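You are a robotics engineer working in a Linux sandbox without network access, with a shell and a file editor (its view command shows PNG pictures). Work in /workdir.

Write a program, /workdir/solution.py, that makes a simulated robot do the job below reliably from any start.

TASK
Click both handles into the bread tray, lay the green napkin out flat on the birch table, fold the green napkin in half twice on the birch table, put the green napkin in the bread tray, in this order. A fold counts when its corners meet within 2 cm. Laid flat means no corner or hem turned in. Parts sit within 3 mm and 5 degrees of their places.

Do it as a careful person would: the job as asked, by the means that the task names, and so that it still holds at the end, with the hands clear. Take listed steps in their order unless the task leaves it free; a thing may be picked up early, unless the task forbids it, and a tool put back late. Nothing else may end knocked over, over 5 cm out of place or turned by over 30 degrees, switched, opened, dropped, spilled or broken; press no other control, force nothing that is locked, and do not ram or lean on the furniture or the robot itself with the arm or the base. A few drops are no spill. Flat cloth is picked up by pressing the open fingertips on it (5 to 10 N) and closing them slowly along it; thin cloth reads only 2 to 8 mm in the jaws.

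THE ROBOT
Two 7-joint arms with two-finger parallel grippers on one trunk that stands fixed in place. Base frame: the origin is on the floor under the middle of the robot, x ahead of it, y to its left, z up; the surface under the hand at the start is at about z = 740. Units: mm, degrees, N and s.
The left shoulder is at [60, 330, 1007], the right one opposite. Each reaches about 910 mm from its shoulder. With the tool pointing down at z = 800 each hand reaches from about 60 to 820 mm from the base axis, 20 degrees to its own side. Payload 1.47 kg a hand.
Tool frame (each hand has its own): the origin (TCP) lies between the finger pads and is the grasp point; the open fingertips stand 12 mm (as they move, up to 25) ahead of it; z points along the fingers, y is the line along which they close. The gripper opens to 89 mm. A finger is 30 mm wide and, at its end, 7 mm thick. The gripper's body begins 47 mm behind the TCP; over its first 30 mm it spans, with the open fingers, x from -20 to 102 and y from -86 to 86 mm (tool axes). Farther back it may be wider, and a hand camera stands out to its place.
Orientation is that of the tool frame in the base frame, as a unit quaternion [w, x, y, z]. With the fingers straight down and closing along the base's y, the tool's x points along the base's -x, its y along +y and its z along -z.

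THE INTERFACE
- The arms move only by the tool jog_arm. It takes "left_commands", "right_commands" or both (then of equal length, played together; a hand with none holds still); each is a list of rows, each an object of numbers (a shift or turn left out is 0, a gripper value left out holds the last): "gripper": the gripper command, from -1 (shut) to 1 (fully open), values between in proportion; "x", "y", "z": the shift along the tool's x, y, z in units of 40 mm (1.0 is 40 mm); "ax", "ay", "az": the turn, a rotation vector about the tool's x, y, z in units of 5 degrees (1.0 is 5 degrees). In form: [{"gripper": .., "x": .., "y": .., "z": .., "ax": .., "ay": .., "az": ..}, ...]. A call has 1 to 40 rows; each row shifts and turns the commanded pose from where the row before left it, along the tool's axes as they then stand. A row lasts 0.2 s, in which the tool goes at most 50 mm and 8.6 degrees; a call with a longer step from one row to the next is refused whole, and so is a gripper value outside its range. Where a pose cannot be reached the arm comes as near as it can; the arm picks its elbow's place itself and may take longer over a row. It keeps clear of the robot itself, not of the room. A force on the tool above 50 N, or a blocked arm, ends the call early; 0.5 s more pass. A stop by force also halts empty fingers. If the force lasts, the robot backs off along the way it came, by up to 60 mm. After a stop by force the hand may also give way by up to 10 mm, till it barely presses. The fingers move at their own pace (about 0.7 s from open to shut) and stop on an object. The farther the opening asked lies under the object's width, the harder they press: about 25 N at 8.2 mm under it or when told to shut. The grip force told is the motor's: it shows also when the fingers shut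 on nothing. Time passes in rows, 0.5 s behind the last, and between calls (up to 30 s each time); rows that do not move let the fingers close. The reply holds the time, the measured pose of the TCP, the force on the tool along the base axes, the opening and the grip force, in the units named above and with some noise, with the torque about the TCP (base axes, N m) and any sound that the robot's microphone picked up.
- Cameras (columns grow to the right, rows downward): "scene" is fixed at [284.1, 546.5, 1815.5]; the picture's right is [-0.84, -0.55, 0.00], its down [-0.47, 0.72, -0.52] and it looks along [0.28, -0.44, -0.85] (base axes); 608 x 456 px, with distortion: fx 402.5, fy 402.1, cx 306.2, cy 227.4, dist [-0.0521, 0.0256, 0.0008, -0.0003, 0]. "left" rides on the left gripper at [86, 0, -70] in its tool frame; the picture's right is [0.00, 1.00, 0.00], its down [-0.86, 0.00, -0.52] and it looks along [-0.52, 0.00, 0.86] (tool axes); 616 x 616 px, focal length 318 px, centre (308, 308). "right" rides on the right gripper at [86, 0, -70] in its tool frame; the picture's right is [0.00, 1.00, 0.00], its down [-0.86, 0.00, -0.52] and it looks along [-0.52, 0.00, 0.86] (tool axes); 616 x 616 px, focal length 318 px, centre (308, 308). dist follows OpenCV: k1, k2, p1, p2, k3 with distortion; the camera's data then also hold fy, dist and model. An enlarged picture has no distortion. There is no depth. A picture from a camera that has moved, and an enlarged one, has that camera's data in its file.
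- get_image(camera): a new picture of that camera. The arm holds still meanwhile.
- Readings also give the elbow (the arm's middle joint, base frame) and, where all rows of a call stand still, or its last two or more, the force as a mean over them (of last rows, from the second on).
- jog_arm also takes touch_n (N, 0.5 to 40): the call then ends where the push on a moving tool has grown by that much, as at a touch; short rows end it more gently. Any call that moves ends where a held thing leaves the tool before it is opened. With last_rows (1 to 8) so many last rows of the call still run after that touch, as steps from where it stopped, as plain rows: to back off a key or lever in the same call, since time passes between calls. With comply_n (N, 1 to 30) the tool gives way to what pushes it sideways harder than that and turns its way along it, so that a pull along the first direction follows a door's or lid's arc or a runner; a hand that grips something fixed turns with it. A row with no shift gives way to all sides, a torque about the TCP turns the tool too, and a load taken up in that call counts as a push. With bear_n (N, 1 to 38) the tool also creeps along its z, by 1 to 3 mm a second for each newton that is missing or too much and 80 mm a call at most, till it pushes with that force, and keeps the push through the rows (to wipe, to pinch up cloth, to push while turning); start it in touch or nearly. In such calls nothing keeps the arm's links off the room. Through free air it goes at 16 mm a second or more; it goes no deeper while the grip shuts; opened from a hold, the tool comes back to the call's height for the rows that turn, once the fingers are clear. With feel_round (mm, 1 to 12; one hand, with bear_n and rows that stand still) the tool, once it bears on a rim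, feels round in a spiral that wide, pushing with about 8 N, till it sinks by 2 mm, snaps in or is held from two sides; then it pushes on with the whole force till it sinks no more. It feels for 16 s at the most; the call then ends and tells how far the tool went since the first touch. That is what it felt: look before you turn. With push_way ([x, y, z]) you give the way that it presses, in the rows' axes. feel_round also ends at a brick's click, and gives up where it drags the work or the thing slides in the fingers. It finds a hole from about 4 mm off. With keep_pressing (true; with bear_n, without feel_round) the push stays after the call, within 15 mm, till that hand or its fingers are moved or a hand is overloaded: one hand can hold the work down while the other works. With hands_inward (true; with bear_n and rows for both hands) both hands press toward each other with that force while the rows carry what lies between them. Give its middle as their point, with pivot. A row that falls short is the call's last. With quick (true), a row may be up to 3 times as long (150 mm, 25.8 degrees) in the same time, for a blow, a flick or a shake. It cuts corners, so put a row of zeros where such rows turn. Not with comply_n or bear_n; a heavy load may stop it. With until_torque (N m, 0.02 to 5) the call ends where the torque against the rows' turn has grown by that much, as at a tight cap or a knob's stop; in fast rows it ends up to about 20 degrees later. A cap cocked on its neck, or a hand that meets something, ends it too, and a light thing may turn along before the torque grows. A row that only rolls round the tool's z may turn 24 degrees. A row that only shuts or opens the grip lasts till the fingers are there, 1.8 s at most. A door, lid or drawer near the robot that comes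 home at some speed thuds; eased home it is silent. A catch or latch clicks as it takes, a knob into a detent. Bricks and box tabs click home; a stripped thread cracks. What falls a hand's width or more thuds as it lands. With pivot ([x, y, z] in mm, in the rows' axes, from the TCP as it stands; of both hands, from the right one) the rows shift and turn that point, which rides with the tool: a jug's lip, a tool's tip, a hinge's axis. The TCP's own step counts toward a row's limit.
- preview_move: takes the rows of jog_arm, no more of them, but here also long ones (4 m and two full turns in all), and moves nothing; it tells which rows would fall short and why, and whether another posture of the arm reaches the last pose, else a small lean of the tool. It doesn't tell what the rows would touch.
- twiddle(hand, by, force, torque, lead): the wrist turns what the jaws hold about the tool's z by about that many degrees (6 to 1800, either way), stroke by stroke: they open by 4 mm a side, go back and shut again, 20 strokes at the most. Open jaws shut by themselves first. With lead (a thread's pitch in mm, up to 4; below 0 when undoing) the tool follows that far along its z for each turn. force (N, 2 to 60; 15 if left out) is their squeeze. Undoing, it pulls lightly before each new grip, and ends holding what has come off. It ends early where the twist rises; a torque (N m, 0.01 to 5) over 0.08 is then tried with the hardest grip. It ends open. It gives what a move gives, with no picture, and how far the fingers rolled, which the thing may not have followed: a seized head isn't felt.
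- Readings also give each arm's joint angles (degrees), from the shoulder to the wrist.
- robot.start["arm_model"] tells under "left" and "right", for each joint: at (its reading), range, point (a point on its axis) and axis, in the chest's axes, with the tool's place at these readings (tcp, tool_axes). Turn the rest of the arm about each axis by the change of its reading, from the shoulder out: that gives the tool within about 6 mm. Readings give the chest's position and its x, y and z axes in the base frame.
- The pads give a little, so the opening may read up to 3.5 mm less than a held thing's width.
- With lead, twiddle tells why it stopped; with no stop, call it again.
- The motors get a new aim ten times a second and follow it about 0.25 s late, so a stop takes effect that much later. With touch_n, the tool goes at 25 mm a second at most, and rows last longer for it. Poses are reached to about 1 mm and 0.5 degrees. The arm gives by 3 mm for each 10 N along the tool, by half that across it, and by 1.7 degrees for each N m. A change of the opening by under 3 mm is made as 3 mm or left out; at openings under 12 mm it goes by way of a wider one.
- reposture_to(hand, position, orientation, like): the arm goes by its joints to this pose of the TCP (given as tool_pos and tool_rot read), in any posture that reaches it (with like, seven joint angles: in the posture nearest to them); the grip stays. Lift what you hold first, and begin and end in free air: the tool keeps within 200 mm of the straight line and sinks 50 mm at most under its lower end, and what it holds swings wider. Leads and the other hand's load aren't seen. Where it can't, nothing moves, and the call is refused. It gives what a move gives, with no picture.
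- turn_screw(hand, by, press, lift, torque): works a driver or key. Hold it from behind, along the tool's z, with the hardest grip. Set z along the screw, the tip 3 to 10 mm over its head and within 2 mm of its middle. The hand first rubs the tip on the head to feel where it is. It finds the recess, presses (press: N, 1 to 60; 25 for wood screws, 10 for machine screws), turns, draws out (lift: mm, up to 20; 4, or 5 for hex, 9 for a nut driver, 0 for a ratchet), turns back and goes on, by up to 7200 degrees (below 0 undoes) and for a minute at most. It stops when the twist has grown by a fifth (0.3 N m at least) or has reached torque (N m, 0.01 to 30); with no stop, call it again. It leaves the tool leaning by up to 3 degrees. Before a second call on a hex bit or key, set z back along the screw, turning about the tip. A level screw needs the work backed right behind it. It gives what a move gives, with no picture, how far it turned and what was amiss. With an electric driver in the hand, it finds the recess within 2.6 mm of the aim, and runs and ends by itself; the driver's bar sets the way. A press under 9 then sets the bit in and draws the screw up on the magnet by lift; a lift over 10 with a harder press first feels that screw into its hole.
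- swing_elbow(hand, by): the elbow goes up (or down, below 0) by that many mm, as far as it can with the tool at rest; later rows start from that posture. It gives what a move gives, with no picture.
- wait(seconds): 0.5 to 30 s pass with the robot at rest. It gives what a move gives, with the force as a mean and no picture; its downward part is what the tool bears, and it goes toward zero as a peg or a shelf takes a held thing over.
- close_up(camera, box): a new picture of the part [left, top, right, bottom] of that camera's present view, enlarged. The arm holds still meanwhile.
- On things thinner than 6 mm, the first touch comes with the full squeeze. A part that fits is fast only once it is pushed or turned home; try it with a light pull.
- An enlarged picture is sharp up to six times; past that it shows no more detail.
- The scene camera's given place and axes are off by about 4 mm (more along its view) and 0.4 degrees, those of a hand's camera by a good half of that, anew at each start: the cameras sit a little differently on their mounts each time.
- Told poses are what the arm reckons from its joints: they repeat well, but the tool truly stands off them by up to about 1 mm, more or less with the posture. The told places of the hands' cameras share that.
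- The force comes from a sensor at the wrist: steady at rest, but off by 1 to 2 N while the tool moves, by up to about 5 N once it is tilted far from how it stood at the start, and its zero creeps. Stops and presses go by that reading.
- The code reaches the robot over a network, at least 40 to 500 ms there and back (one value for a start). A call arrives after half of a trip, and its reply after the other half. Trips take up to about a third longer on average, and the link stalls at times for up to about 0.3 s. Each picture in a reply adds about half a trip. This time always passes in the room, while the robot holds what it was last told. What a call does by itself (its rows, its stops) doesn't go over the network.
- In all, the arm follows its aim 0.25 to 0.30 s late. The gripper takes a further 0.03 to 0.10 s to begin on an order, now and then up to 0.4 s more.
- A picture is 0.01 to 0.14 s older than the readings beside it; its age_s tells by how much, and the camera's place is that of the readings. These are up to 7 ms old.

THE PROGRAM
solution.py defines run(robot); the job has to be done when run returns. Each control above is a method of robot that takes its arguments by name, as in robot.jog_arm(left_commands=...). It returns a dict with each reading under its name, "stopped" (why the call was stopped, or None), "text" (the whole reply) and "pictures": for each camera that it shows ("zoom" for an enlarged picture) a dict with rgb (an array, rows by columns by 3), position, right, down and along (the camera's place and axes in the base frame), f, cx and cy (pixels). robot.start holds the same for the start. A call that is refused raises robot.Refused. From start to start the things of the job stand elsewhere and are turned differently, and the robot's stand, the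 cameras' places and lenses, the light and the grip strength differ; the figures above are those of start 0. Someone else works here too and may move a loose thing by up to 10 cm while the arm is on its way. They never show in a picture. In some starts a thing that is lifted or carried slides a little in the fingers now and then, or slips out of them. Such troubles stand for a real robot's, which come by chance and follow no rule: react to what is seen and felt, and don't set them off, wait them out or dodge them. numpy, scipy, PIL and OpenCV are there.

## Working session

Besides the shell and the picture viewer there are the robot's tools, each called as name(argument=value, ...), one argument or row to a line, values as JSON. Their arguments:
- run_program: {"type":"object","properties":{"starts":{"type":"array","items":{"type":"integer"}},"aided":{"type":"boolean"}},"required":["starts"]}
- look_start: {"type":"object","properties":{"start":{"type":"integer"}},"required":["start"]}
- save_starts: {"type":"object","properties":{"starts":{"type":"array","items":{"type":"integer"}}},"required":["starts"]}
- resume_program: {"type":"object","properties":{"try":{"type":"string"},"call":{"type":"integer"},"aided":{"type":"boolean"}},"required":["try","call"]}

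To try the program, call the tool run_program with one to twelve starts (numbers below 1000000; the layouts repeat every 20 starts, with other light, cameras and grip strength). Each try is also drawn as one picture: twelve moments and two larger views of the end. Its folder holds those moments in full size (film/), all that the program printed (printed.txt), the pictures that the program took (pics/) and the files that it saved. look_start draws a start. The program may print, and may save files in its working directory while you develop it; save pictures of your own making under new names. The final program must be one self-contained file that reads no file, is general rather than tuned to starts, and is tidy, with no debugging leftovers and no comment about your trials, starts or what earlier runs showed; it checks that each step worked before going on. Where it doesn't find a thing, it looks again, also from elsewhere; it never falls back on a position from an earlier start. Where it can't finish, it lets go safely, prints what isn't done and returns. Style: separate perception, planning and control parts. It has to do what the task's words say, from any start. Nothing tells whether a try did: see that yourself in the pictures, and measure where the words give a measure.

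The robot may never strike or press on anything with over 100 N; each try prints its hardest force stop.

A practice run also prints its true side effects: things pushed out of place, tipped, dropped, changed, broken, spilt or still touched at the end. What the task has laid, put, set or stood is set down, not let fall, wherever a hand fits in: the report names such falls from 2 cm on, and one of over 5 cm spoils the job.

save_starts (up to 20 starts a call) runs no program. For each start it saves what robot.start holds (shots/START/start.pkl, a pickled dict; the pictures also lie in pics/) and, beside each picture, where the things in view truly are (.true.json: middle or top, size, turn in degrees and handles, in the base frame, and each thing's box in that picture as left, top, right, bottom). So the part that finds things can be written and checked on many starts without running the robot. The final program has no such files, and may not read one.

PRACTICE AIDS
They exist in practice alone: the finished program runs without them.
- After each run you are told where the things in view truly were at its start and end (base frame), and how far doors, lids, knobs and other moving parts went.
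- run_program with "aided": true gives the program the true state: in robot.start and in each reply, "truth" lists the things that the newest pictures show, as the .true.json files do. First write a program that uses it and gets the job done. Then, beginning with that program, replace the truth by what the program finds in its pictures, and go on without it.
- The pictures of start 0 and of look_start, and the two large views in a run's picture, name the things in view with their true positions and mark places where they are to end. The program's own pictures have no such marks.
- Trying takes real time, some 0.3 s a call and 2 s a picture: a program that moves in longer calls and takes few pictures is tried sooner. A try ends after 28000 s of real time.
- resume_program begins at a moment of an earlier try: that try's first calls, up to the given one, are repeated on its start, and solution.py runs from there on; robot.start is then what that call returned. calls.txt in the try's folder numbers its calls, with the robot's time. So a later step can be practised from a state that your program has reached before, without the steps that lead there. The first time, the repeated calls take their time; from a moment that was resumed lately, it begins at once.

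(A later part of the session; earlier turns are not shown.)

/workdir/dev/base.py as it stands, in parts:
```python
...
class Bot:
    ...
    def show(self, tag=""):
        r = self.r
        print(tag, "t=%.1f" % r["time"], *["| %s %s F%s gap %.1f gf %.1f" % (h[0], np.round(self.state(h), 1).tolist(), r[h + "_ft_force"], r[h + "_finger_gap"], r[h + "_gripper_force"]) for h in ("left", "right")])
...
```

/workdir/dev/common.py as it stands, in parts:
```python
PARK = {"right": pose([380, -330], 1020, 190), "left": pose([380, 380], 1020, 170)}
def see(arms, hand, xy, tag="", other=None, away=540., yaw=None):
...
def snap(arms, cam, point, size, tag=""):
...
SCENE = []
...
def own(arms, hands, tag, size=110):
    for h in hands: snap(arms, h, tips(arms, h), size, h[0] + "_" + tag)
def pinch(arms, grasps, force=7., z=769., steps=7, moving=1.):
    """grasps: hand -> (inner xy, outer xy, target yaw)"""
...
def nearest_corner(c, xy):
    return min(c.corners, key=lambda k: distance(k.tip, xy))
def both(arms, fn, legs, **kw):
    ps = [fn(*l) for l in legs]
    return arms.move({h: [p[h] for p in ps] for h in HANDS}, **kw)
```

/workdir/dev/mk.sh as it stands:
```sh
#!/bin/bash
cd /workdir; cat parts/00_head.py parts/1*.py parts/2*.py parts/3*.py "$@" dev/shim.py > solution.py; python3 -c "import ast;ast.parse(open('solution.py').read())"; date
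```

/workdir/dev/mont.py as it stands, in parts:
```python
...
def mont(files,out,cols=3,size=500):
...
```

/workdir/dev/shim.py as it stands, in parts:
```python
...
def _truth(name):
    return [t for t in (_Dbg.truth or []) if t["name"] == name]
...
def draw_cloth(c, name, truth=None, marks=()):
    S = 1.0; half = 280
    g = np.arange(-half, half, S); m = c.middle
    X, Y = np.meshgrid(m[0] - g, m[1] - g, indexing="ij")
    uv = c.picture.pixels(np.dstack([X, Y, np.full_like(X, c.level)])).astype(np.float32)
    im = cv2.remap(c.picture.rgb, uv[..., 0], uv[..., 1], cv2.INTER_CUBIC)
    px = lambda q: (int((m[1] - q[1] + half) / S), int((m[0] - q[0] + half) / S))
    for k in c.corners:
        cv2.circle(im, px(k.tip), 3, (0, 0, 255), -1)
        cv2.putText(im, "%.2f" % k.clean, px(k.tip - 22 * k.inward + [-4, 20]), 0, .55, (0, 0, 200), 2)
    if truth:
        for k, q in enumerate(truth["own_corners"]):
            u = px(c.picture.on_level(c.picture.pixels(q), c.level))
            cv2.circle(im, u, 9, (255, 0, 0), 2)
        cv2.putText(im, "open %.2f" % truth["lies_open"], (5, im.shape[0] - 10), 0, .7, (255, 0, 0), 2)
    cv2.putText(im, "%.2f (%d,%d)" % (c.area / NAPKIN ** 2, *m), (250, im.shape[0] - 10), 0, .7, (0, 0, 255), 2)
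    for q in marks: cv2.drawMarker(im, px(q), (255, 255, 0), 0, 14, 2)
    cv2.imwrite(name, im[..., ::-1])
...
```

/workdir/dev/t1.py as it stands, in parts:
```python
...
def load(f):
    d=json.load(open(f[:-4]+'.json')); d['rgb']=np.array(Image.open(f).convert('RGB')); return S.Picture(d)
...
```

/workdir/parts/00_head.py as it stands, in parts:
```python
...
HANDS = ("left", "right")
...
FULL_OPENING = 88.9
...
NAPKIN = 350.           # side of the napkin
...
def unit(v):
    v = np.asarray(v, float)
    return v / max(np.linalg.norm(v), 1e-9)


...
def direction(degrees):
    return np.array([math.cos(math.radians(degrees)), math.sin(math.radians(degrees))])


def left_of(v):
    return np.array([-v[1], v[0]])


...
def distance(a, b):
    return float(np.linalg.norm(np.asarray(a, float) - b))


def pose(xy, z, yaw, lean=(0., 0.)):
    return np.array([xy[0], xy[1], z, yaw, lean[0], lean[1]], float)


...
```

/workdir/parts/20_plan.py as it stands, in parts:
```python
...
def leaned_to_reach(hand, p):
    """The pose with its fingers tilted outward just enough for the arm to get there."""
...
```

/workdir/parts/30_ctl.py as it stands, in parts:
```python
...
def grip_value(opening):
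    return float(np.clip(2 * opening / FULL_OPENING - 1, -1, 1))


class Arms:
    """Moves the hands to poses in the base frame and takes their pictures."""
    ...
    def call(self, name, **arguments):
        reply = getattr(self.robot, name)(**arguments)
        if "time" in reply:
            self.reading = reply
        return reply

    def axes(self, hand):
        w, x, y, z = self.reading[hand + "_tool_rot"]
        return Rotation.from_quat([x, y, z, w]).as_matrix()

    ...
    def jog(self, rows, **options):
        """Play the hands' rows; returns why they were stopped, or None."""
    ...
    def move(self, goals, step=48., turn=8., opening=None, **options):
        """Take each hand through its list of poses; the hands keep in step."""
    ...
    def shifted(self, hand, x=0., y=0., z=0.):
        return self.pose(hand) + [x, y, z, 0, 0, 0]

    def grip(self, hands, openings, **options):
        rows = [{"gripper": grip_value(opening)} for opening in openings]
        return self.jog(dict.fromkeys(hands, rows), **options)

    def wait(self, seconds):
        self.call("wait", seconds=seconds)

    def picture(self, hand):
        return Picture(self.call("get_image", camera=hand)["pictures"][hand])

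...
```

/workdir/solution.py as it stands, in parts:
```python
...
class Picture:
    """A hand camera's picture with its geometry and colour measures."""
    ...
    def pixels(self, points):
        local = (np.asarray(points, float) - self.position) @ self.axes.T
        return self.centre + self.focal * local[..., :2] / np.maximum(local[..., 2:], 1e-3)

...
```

View /workdir/tmp/m.png

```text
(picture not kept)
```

```bash
cd /workdir && ls runs/010_start4/pics | head -80 | tr '\n' ' '; python3 - <<'EOF'
import pickle, numpy as np, cv2
ims=[]
for k in ('c02','c03'):
    d,t,l=pickle.load(open(f'runs/010_start4/{k}.pkl','rb'))
    ims.append((255*(d['rgb']/255.)**.7).astype(np.uint8))
ims.append(cv2.imread('runs/010_start4/s03_hang.png')[...,::-1])
ims[-1]=cv2.resize(ims[-1],(int(ims[-1].shape[1]*616/ims[-1].shape[0]),616))
cv2.imwrite('tmp/m.png',np.hstack(ims)[...,::-1])
EOF
```

```text
039_zoom.json 039_zoom.png 040_scene.json 040_scene.png 042_left.json 042_left.png 043_zoom.json 043_zoom.png 048_zoom.json 048_zoom.png 050_zoom.json 050_zoom.png 053_zoom.json 053_zoom.png 055_zoom.json 055_zoom.png 056_zoom.json 056_zoom.png 059_zoom.json 059_zoom.png 060_zoom.json 060_zoom.png 064_left.json 064_left.png 065_zoom.json 065_zoom.png 070_zoom.json 070_zoom.png 072_zoom.json 072_zoom.png 074_zoom.json 074_zoom.png 077_zoom.json 077_zoom.png 078_zoom.json 078_zoom.png 081_zoom.json 081_zoom.png 082_zoom.json 082_zoom.png 086_left.json 086_left.png 087_zoom.json 087_zoom.png 092_zoom.json 092_zoom.png 093_zoom.json 093_zoom.png 
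```

View /workdir/tmp/m.png

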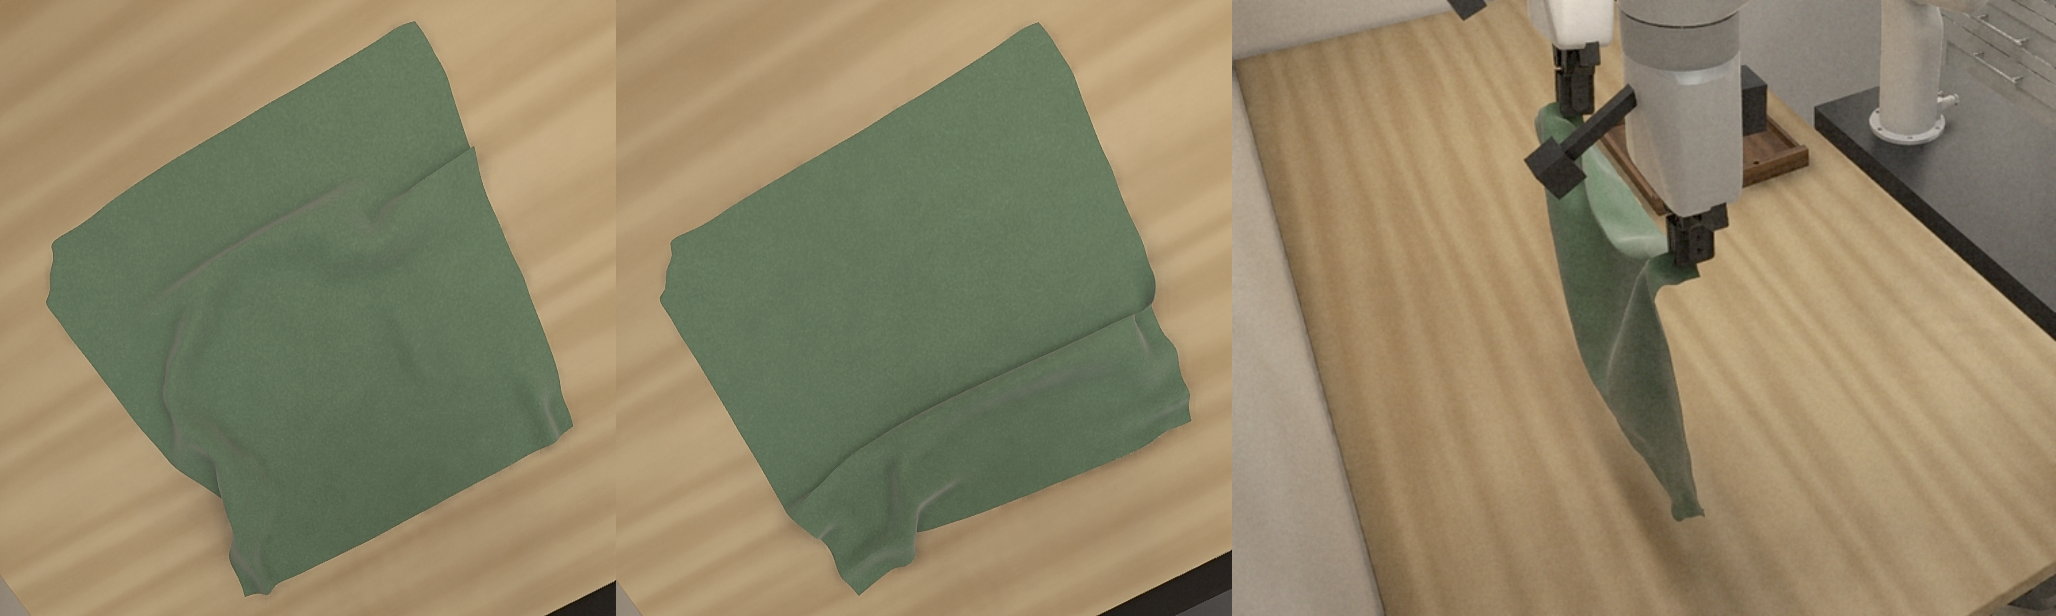

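```bash
cd /workdir && cat >> dev/common.py <<'EOF'
def grasp_at(tip, hem, inn, kind):
    """hem: along the held hem into the cloth; inn: along the side hem"""
    if kind == "along": return tip + 46 * hem + 2 * inn, tip + 5 * hem + 2 * inn
    if kind == "across": return tip + 46 * inn + 2 * hem, tip + 5 * inn + 2 * hem
    if kind == "diag": d = unit(hem + inn); return tip + 36 * d, tip + 5 * d
def unpinch(arms, outs, width=44., force=4., steps=6):
    """outs: hand -> direction in which the moving finger goes"""
    rows = {}
    for h, out in outs.items():
        s = np.sign(arms.axes(h)[:2, 1] @ out)
        rows[h] = [{}] * 4 + [{"gripper": grip_value(w), "y": float(s * width / 2 / steps / 40)} for w in np.linspace(0, width, steps + 1)[1:]] + [{}]
    arms.jog(rows, bear_n=force)
def true_corners():
    return np.array(_truth("green napkin")[0]["own_corners"])
EOF
cat > dev/e7.py <<'EOF'
def run(robot):
    arms = Arms(robot)
    SCENE.append(arms.call("get_image", camera="scene")["pictures"]["scene"])
    c = see(arms, "left", [490, 90], "begin", {"right": PARK["right"]})
    l, r = nearest_corner(c, c.middle + [-170, 170]), nearest_corner(c, c.middle + [-170, -170])
    hem = unit(l.tip - r.tip); inn = -left_of(hem)
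    g = {"left": (*grasp_at(l.tip, -hem, inn, "along"), 180.), "right": (*grasp_at(r.tip, hem, inn, "along"), 180.)}
    assert not pinch(arms, g)
    d = distance(arms.pose("left")[:2], arms.pose("right")[:2])
    at = lambda x, z: {h: leaned_to_reach(h, pose([x, 80 + s * d / 2], z, 180)) for h, s in (("left", 1), ("right", -1))}
    both(arms, at, [(420, 850), (560, 1150)], step=36)
    arms.wait(1)
    snap(arms, "scene", [580, 80, 830], 400, "hang")
    both(arms, at, [(720, 1130), (690, 1075), (390, 800), (300, 772)], step=30)
    snap(arms, "scene", [470, 80, 740], 500, "down")
    arms.move(at(298, 768), step=10)
    unpinch(arms, {"left": [0, 1], "right": [0, -1]})
    own(arms, HANDS, "open")
    arms.move({h: arms.shifted(h, z=110) for h in HANDS})
    c = see(arms, "left", [470, 80], "relaid", {"right": PARK["right"]})
    if c.area < .93 * NAPKIN ** 2: return
    k = [nearest_corner(c, c.middle + o).tip for o in ([-170, 170], [170, 170], [170, -170], [-170, -170])]
    a, b = (k[0] + k[1]) / 2, (k[2] + k[3]) / 2
    u = unit(a - b); v = -left_of(u)
    a, b = a - 16 * u, b + 16 * u
    assert not pinch(arms, {"left": (a - 22 * v, a + 22 * v, 270.), "right": (b - 22 * v, b + 22 * v, 90.)}, moving=0)
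    own(arms, HANDS, "ridge")
    d = distance(a, b)
    x0 = (a[0] + b[0]) / 2
    at = lambda x, z: {h: pose([x, 80 + s * d / 2], z, y) for h, s, y in (("left", 1, 270), ("right", -1, 90))}
    both(arms, at, [(x0, 850), (x0, 945)], step=20)
    snap(arms, "scene", [x0, 80, 830], 500, "hang")
    both(arms, at, [(x0 + 30, 925), (x0 + 160, 800), (x0 + 200, 772)], step=20)
    own(arms, HANDS, "down")
    arms.grip(HANDS, [20, 40, 60])
    arms.move({h: arms.shifted(h, z=110) for h in HANDS})
    c = see(arms, "left", [x0 + 100, 80], "fold1", {"right": PARK["right"]})
EOF
dev/mk.sh dev/common.py dev/e7.py
cat > dev/show.sh <<'EOF'
#!/bin/bash
# show.sh RUNDIR cols size : raw cloth close-ups and snapshots in time order
cd /workdir; python3 - "$@" <<'PY'
import sys,glob,os,pickle,numpy as np
from PIL import Image
sys.path.insert(0,'dev'); from mont import mont
d=sys.argv[1]; skip=int(sys.argv[4]) if len(sys.argv)>4 else 0
fs=sorted(glob.glob(d+'/[sc][0-9]*.png'),key=os.path.getmtime)[skip:]
mont(fs,'tmp/m.png',int(sys.argv[2]),int(sys.argv[3]))
PY
EOF
chmod +x dev/show.sh
sed -i 's|    im = cv2.remap(c.picture.rgb, uv\[..., 0\], uv\[..., 1\], cv2.INTER_CUBIC)|    im = cv2.remap((255 * (c.picture.rgb / 255.) ** .7).astype(np.uint8), uv[..., 0], uv[..., 1], cv2.INTER_CUBIC)|; s|S = 1.0; half = 280|S = .8; half = 250|' dev/shim.py; dev/mk.sh dev/common.py dev/e7.py
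```

```text
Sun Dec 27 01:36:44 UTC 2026
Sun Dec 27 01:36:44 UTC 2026
```

resume_program(
  try="008_start4",
  call=27,
  aided=true,
)

```text
start 4: the program ran to its end; ended at 127 s after 35 calls; force stops 0; side effects: none; picture: runs/011_start4/film.png
truly, at the start (base frame, mm): bread tray middle [387.0, -450.0, 756.0], turned -91.0 degrees; brass handle middle [566.0, -495.0, 779.0], turned -180.0 degrees; brass handle middle [566.0, -375.0, 779.0], turned -180.0 degrees; green napkin middle [505.0, 253.0, 759.0], its own corners [[422.0, 191.0, 741.0], [448.0, 275.0, 740.0], [449.0, 277.0, 776.0], [655.0, 212.0, 741.0]], 26% lying open; birch table top [596.0, -380.0, 740.0], turned -90.0 degrees; bread tray top [387.0, -450.0, 748.0], turned -91.0 degrees; handle block middle [566.0, -435.0, 753.0], turned -90.0 degrees
truly, at the end (base frame, mm): bread tray middle [387.0, -450.0, 756.0], turned -91.0 degrees; brass handle middle [566.0, -495.0, 779.0], turned -180.0 degrees; brass handle middle [566.0, -375.0, 779.0], turned -180.0 degrees; green napkin middle [588.0, 80.0, 742.0], its own corners [[535.0, -98.0, 741.0], [507.0, -81.0, 765.0], [519.0, 263.0, 741.0], [505.0, 229.0, 759.0]], 51% lying open; birch table top [596.0, -380.0, 740.0], turned -90.0 degrees; bread tray top [387.0, -450.0, 748.0], turned -91.0 degrees; handle block middle [566.0, -435.0, 753.0], turned -90.0 degrees
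real 193 s;
```

```bash
cd /workdir && d=$(ls -d runs/* | tail -1); cut -c1-230 $d/log.txt | grep -E "bear|^c|rror|File|reach|stopped"; dev/show.sh $d 4 480 1
```

```text
c01 begin area 0.91 true [[662, -83, 753], [367, -82, 750], [365, 266, 745], [657, 223, 758]] 0.89
    #7 t=75.0 jog_arm {'bear_n': 7.0} | l [369.5, 219.0, 766.1, 180.5, 0.7, -0.1] F[-0.2, 1.3, 7.3] g2.0/28 | r [368.9, -41.4, 766.1, 180.0, 0.5, 0.0] F[0.5, -1.6, 5.2] g2.0/28
    #14 t=91.7 jog_arm {'bear_n': 4.0} | l [298.1, 232.2, 767.0, 180.0, -0.2, 0.3] F[0.0, 0.1, -0.3] g44.4/0 | r [297.5, -71.9, 767.3, 180.3, -0.1, -0.2] F[0.0, -0.2, 0.1] g44.4/0
c02 relaid area 0.99 true [[643, -100, 741], [295, -89, 746], [296, 250, 741], [622, 222, 741]] 0.98
    #23 t=109.1 jog_arm {'bear_n': 7.0} | l [460.0, 232.8, 765.9, 272.3, 0.2, 0.1] F[-1.0, -0.2, 6.8] g2.0/27 | r [471.3, -80.2, 765.9, 91.9, 0.6, 0.1] F[-0.7, -0.2, 6.4] g2.0/27
c03 fold1 area 0.52 true [[535, -98, 741], [507, -81, 765], [519, 263, 741], [505, 229, 759]] 0.51
```

View /workdir/tmp/m.png

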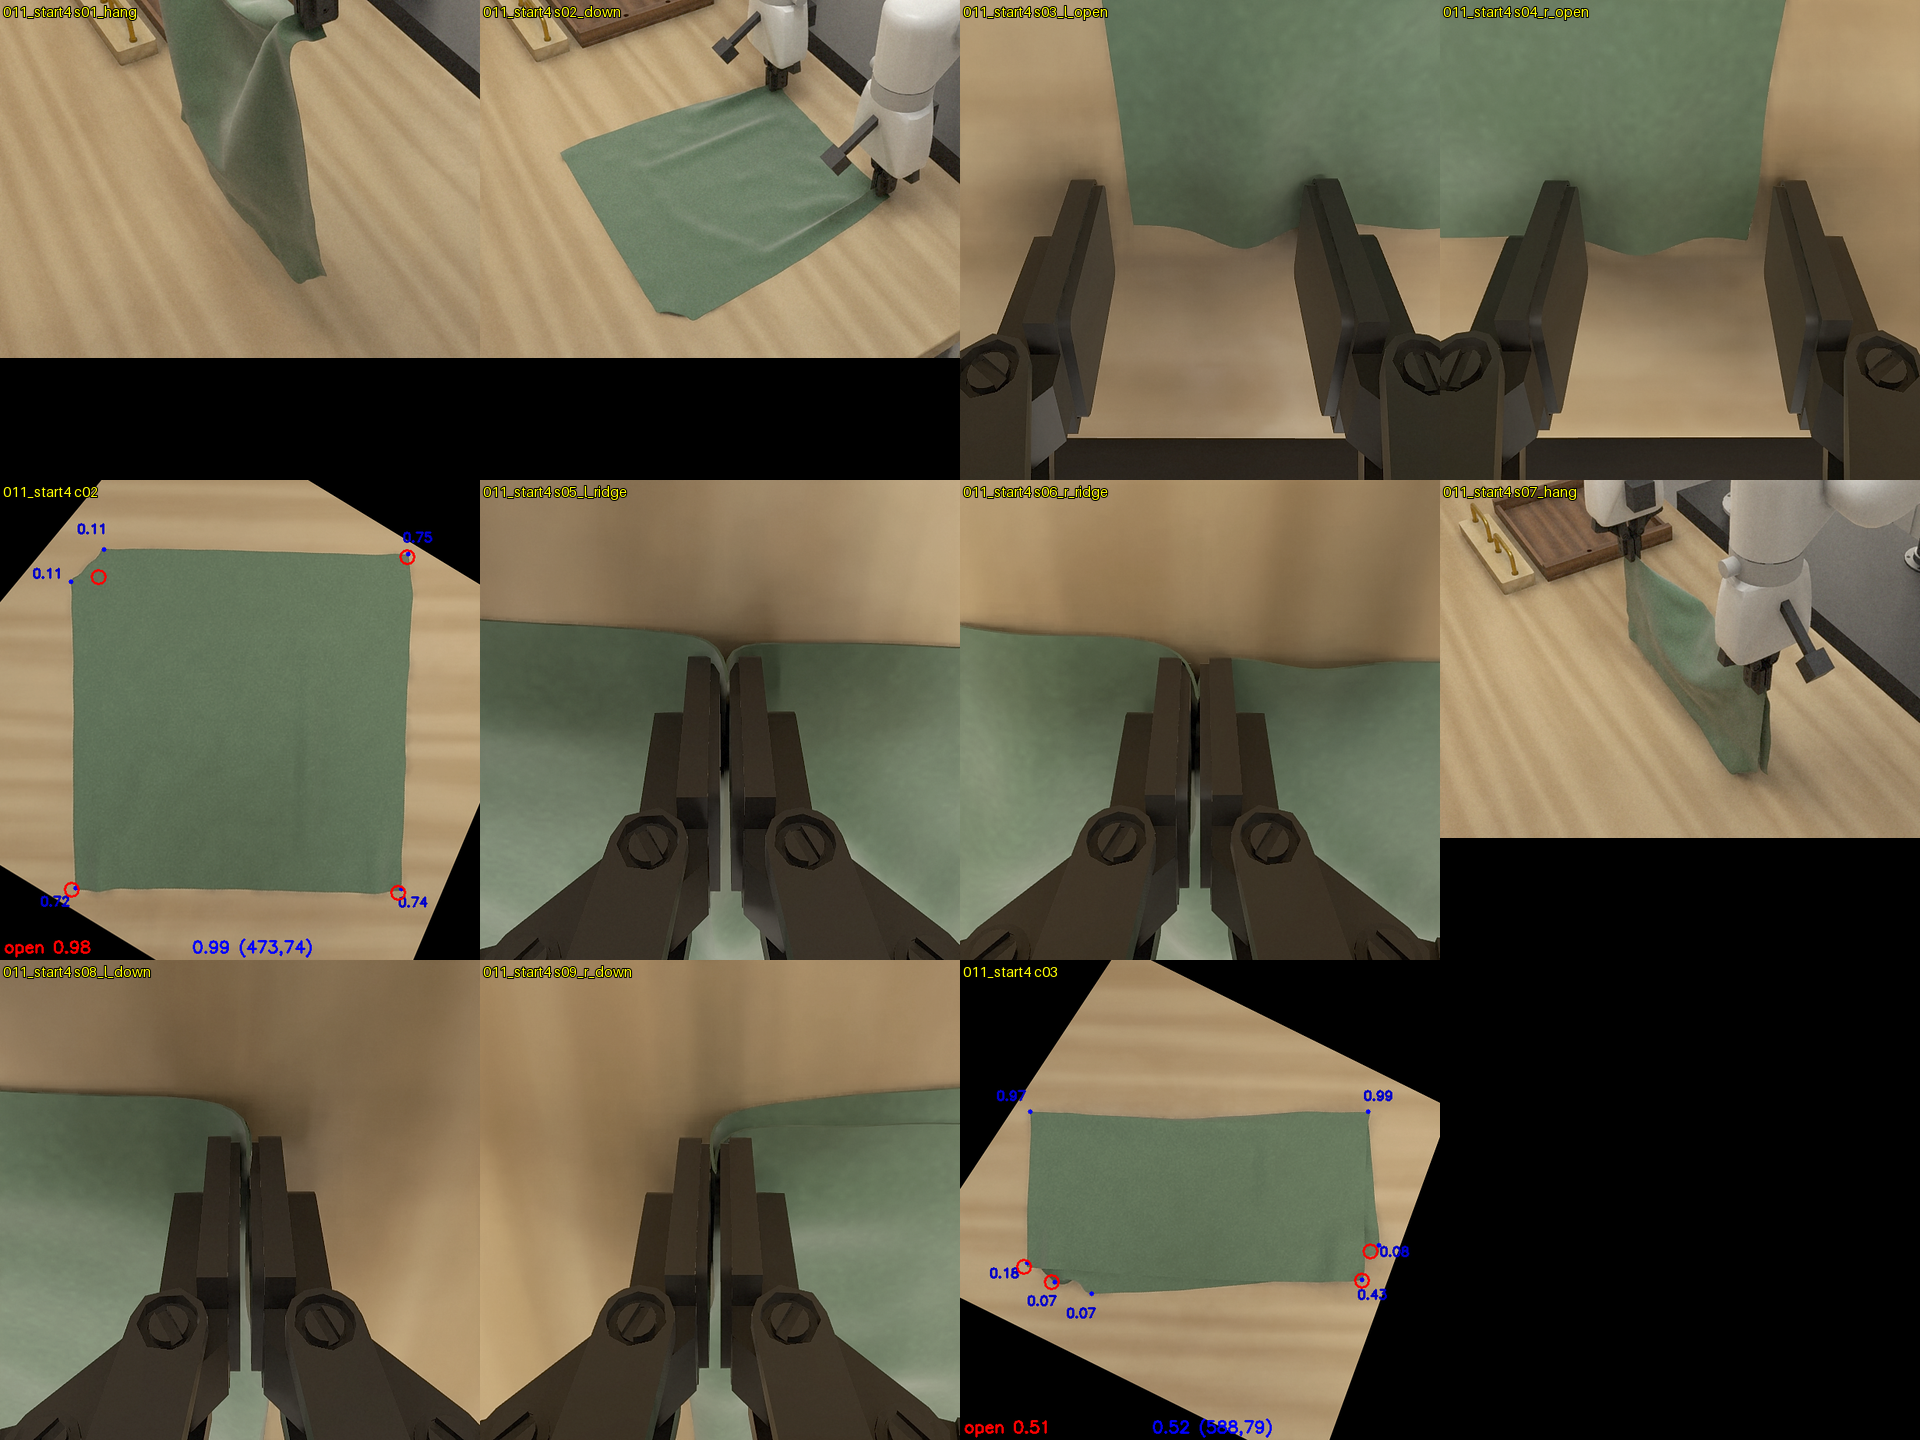

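```bash
cd /workdir && python3 - <<'EOF'
import pickle, numpy as np, cv2, sys
sys.path.insert(0,'.')
import solution as S
ims=[]
for run,k,idx in (('011_start4','c01',(1,3)),('011_start4','c02',(1,3)),('011_start4','c03',(1,3))):
    d,t,l=pickle.load(open(f'runs/{run}/{k}.pkl','rb')); p=S.Picture(d)
    for i in idx:
        u=p.pixels(t['own_corners'][i]); 
        M=np.array([[4,0,240-4*u[0]],[0,4,240-4*u[1]]],float)
        im=cv2.warpAffine((255*(d['rgb']/255.)**.7).astype(np.uint8),M,(480,480),flags=cv2.INTER_CUBIC)
        cv2.circle(im,(240,240),4,(255,0,0),1); cv2.putText(im,'%s %d z%d'%(k,i,t['own_corners'][i][2]),(5,20),0,.7,(255,255,0),2)
        ims.append(im)
a=cv2.imread('runs/011_start4/s01_hang.png')[...,::-1]; b=cv2.imread('runs/011_start4/s07_hang.png')[...,::-1]
ims.append(cv2.resize(a[230:390,310:470],(480,480),interpolation=cv2.INTER_CUBIC)); ims.append(cv2.resize(b[230:400,300:470],(480,480),interpolation=cv2.INTER_CUBIC))
cv2.imwrite('tmp/m.png',np.vstack([np.hstack(ims[:4]),np.hstack(ims[4:])])[...,::-1])
EOF
grep -h "^c0" runs/008_*/log.txt | grep spread | cut -c1-140
```

```text
c03 spread area 0.93 true [[654, -96, 758], [398, -83, 755], [369, 246, 741], [661, 219, 756]] 0.85
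c06 spread area 0.81 true [[464, -169, 745], [591, -58, 759], [661, 259, 742], [402, 157, 757]] 0.74
c03 spread area 0.76 true [[390, 131, 742], [570, -101, 741], [585, -5, 741], [653, 234, 764]] 0.68
c07 spread area 0.82 true [[663, 178, 740], [583, -95, 741], [426, -187, 741], [385, 117, 755]] 0.74
c05 spread area 0.81 true [[368, 120, 746], [511, -199, 741], [591, -75, 741], [662, 229, 769]] 0.75
c06 spread area 0.37 true [[356, -101, 742], [652, -98, 752], [376, -79, 744], [503, -31, 741]] 0.34
c05 spread area 0.25 true [[503, 148, 741], [525, 274, 742], [532, 303, 764], [728, 168, 741]] 0.24
c03 spread area 0.96 true [[662, -83, 753], [367, -82, 750], [365, 266, 745], [657, 223, 758]] 0.89
c03 spread area 0.80 true [[462, -180, 746], [379, 163, 748], [632, 243, 754], [577, -90, 741]] 0.74
c04 spread area 0.43 true [[381, 364, 754], [655, 323, 750], [466, 317, 741], [429, 258, 741]] 0.43
c05 spread area 0.53 true [[656, 101, 741], [406, 42, 741], [532, 218, 749], [565, 23, 749]] 0.49
c06 spread area 0.78 true [[413, -106, 741], [678, -50, 741], [657, 159, 747], [405, 178, 741]] 0.72
c03 spread area 0.38 true [[383, 404, 741], [457, 205, 741], [415, 389, 741], [660, 296, 754]] 0.39
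c06 spread area 0.82 true [[343, 197, 746], [465, -86, 741], [598, 7, 741], [598, 177, 741]] 0.75
c03 spread area 0.96 true [[655, -100, 746], [351, -101, 744], [354, 255, 741], [666, 226, 753]] 0.89
c05 spread area 0.76 true [[672, 221, 745], [330, 166, 744], [499, -67, 741], [662, -74, 749]] 0.7
c07 spread area 0.34 true [[465, 235, 741], [669, 313, 741], [382, 369, 747], [444, 218, 744]] 0.32
```

View /workdir/tmp/m.png

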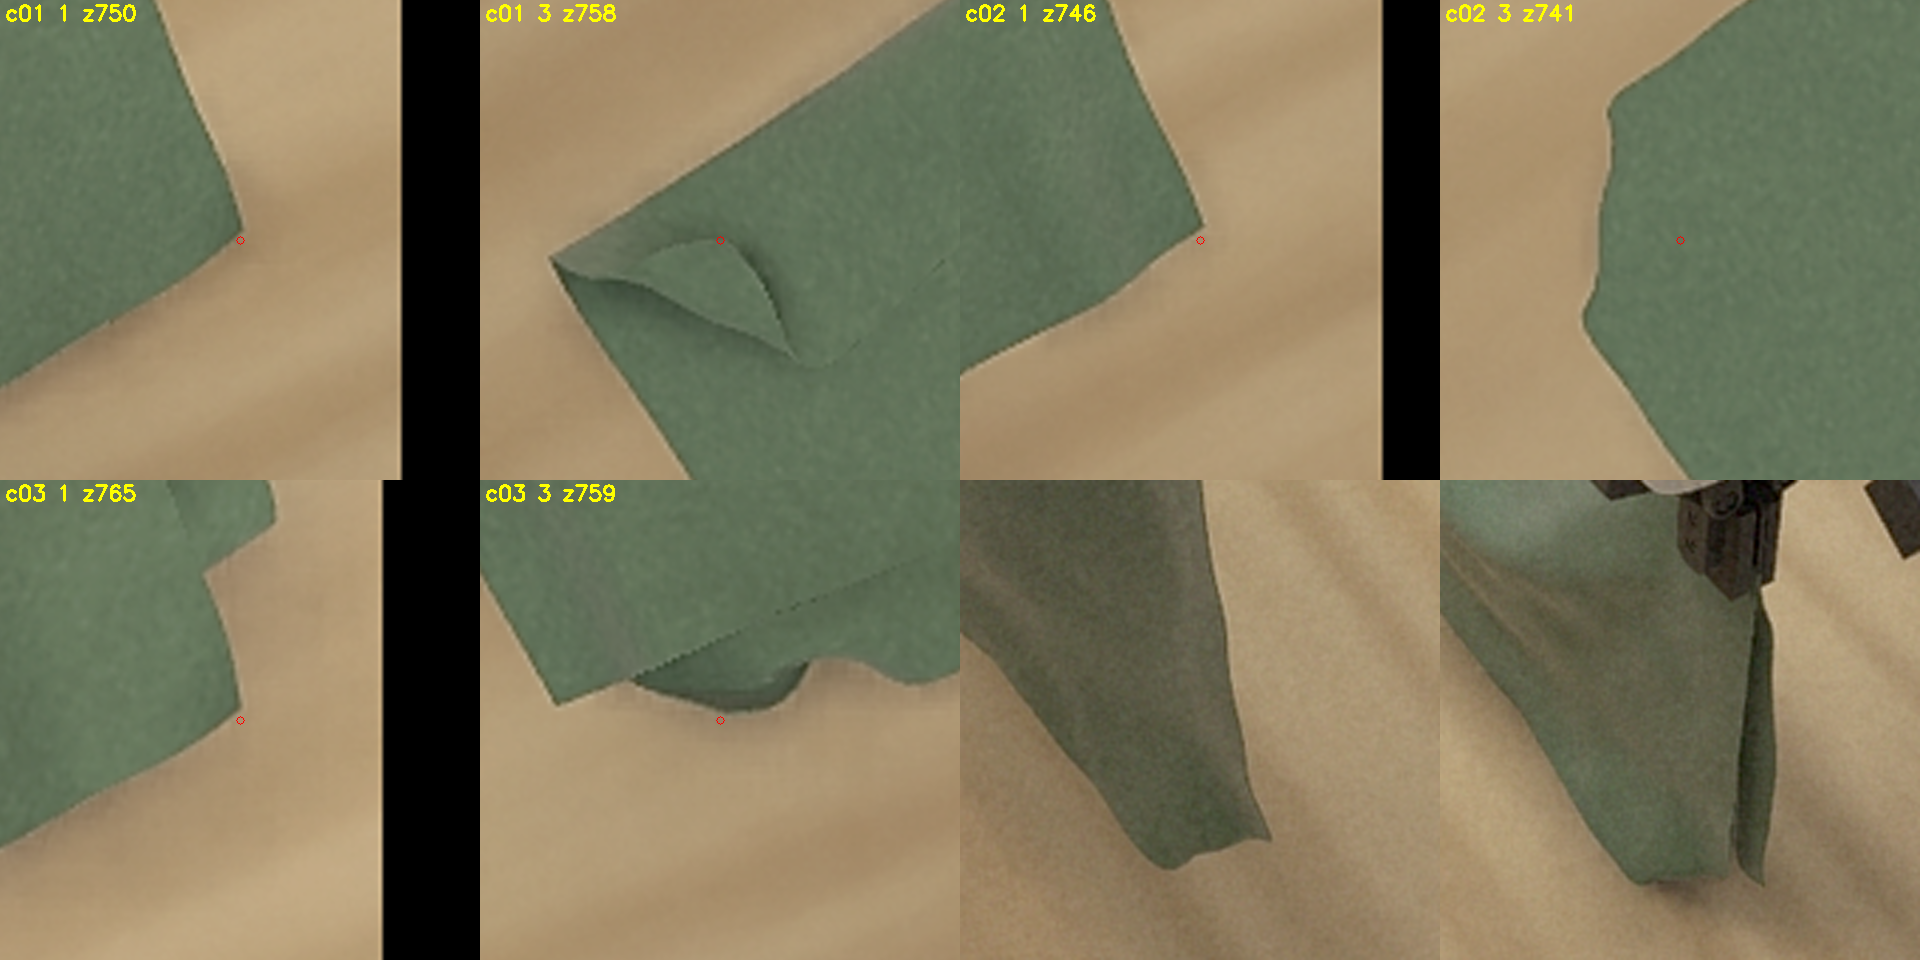

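```bash
cd /workdir && cat >> dev/common.py <<'EOF'
def side_pose(point, az, away=220.):
    return pose(np.asarray(point[:2]) - away * direction(az), 815, az, 45 * direction(az))
def corners_now(arms, hand, tag):
    arms.picture(hand)
    t = _truth("green napkin")
    print("c--", tag, t and np.array(t[0]["own_corners"]).astype(int).tolist(), t and (t[0]["lies_open"], t[0]["top_z"]))
    return true_corners()
EOF
cat > dev/e8.py <<'EOF'
def run(robot):
    arms = Arms(robot)
    C = corners_now(arms, "left", "begin")
    sides = {"left": side_pose(C[3], 270), "right": side_pose(C[1], 90)}
    def look(tag):
        arms.move({h: [pose(p, 900, p[3], p[4:]), p] for h, p in sides.items()}, opening=FULL_OPENING)
        C = corners_now(arms, "left", tag)
        snap(arms, "left", C[3], 160, "l_" + tag); snap(arms, "right", C[1], 160, "r_" + tag)
        return C
    C = look("before")
    arms.wait(10); C = corners_now(arms, "left", "waited")
    # press the raised right corner and stroke the left ear outward
    r = C[1][:2] + [8, 8]
    l0 = C[3][:2] + [22, -12]; out = unit([-1, .6])
    arms.move({"right": [pose(r, 860, 135), pose(r, 790, 135)], "left": [pose(l0, 860, 240), pose(l0, 790, 240)]}, opening=0)
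    arms.move({"right": pose(r, 769, 135), "left": pose(l0, 771, 240)}, step=10)
    arms.jog({h: [{}] * 12 for h in HANDS}, bear_n=7)
    own(arms, HANDS, "pressed")
    arms.move({"left": arms.shifted("left", *(50 * out), 2), "right": arms.shifted("right", z=1)}, step=6)
    own(arms, ["left"], "stroked")
    arms.move({h: arms.shifted(h, z=100) for h in HANDS})
    look("after")
EOF
dev/mk.sh dev/common.py dev/e8.py
```

```text
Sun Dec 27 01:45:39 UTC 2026
```

resume_program(
  try="011_start4",
  call=35,
  aided=true,
)

```text
start 4: the program ran to its end; ended at 114 s after 19 calls; force stops 1, the hardest at 50 N; side effects: bread handle1 is still touched; picture: runs/012_start4/film.png
truly, at the start (base frame, mm): bread tray middle [387.0, -450.0, 756.0], turned -91.0 degrees; brass handle middle [566.0, -495.0, 779.0], turned -180.0 degrees; brass handle middle [566.0, -375.0, 779.0], turned -180.0 degrees; green napkin middle [505.0, 253.0, 759.0], its own corners [[422.0, 191.0, 741.0], [448.0, 275.0, 740.0], [449.0, 277.0, 776.0], [655.0, 212.0, 741.0]], 26% lying open; birch table top [596.0, -380.0, 740.0], turned -90.0 degrees; bread tray top [387.0, -450.0, 748.0], turned -91.0 degrees; handle block middle [566.0, -435.0, 753.0], turned -90.0 degrees
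truly, at the end (base frame, mm): bread tray middle [387.0, -450.0, 756.0], turned -91.0 degrees; brass handle middle [568.0, -373.0, 779.0], turned 180.0 degrees; green napkin middle [563.0, 100.0, 749.0], its own corners [[639.0, -72.0, 741.0], [528.0, -20.0, 742.0], [461.0, 232.0, 741.0], [547.0, 233.0, 741.0]], 29% lying open; birch table top [596.0, -380.0, 740.0], turned -90.0 degrees; bread tray top [387.0, -450.0, 748.0], turned -91.0 degrees; handle block middle [567.0, -433.0, 753.0], turned -90.0 degrees
real 115 s;
```

```bash
cd /workdir && d=$(ls -d runs/* | tail -1); tail -3 runs/011_start4/calls.txt; cut -c1-230 $d/log.txt | grep -E "bear|^c|rror|File|reach|stopped"; dev/show.sh $d 4 480 0
```

```text
60 126.4 s jog_arm
61 126.6 s get_image
62 127.1 s close_up
c-- begin [[572, -92, 815], [560, -59, 1110], [557, 221, 1110], [581, 227, 823]] (0.16, 1134.0)
c-- before [[613, -95, 741], [526, -21, 741], [506, 240, 741], [588, 210, 741]] (0.3, 780.0)
c-- waited [[613, -95, 741], [526, -21, 741], [506, 240, 741], [588, 210, 741]] (0.3, 780.0)
    #10 t=103.3 jog_arm {'bear_n': 7} | l [611.8, 197.5, 766.8, 239.9, 0.2, 0.1] F[-1.1, 0.3, 6.0] g0.0/20 | r [535.8, -12.1, 766.6, 135.2, 0.3, 0.1] F[-1.1, -0.2, 6.4] g0.0/22
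    #16 t=112.0 jog_arm  | l [581.9, 448.1, 829.1, 269.6, -0.1, -45.0] F[0.1, 0.0, -0.6] g88.7/0 | r [560.5, -279.4, 830.7, 90.1, 0.0, 44.6] F[0.0, -1.0, 2.0] g88.7/0 stops so far: 1, the hardest at 50 N stopped in row 10 (right h
c-- after [[639, -72, 741], [528, -20, 742], [461, 232, 741], [547, 233, 741]] (0.29, 774.0)
```

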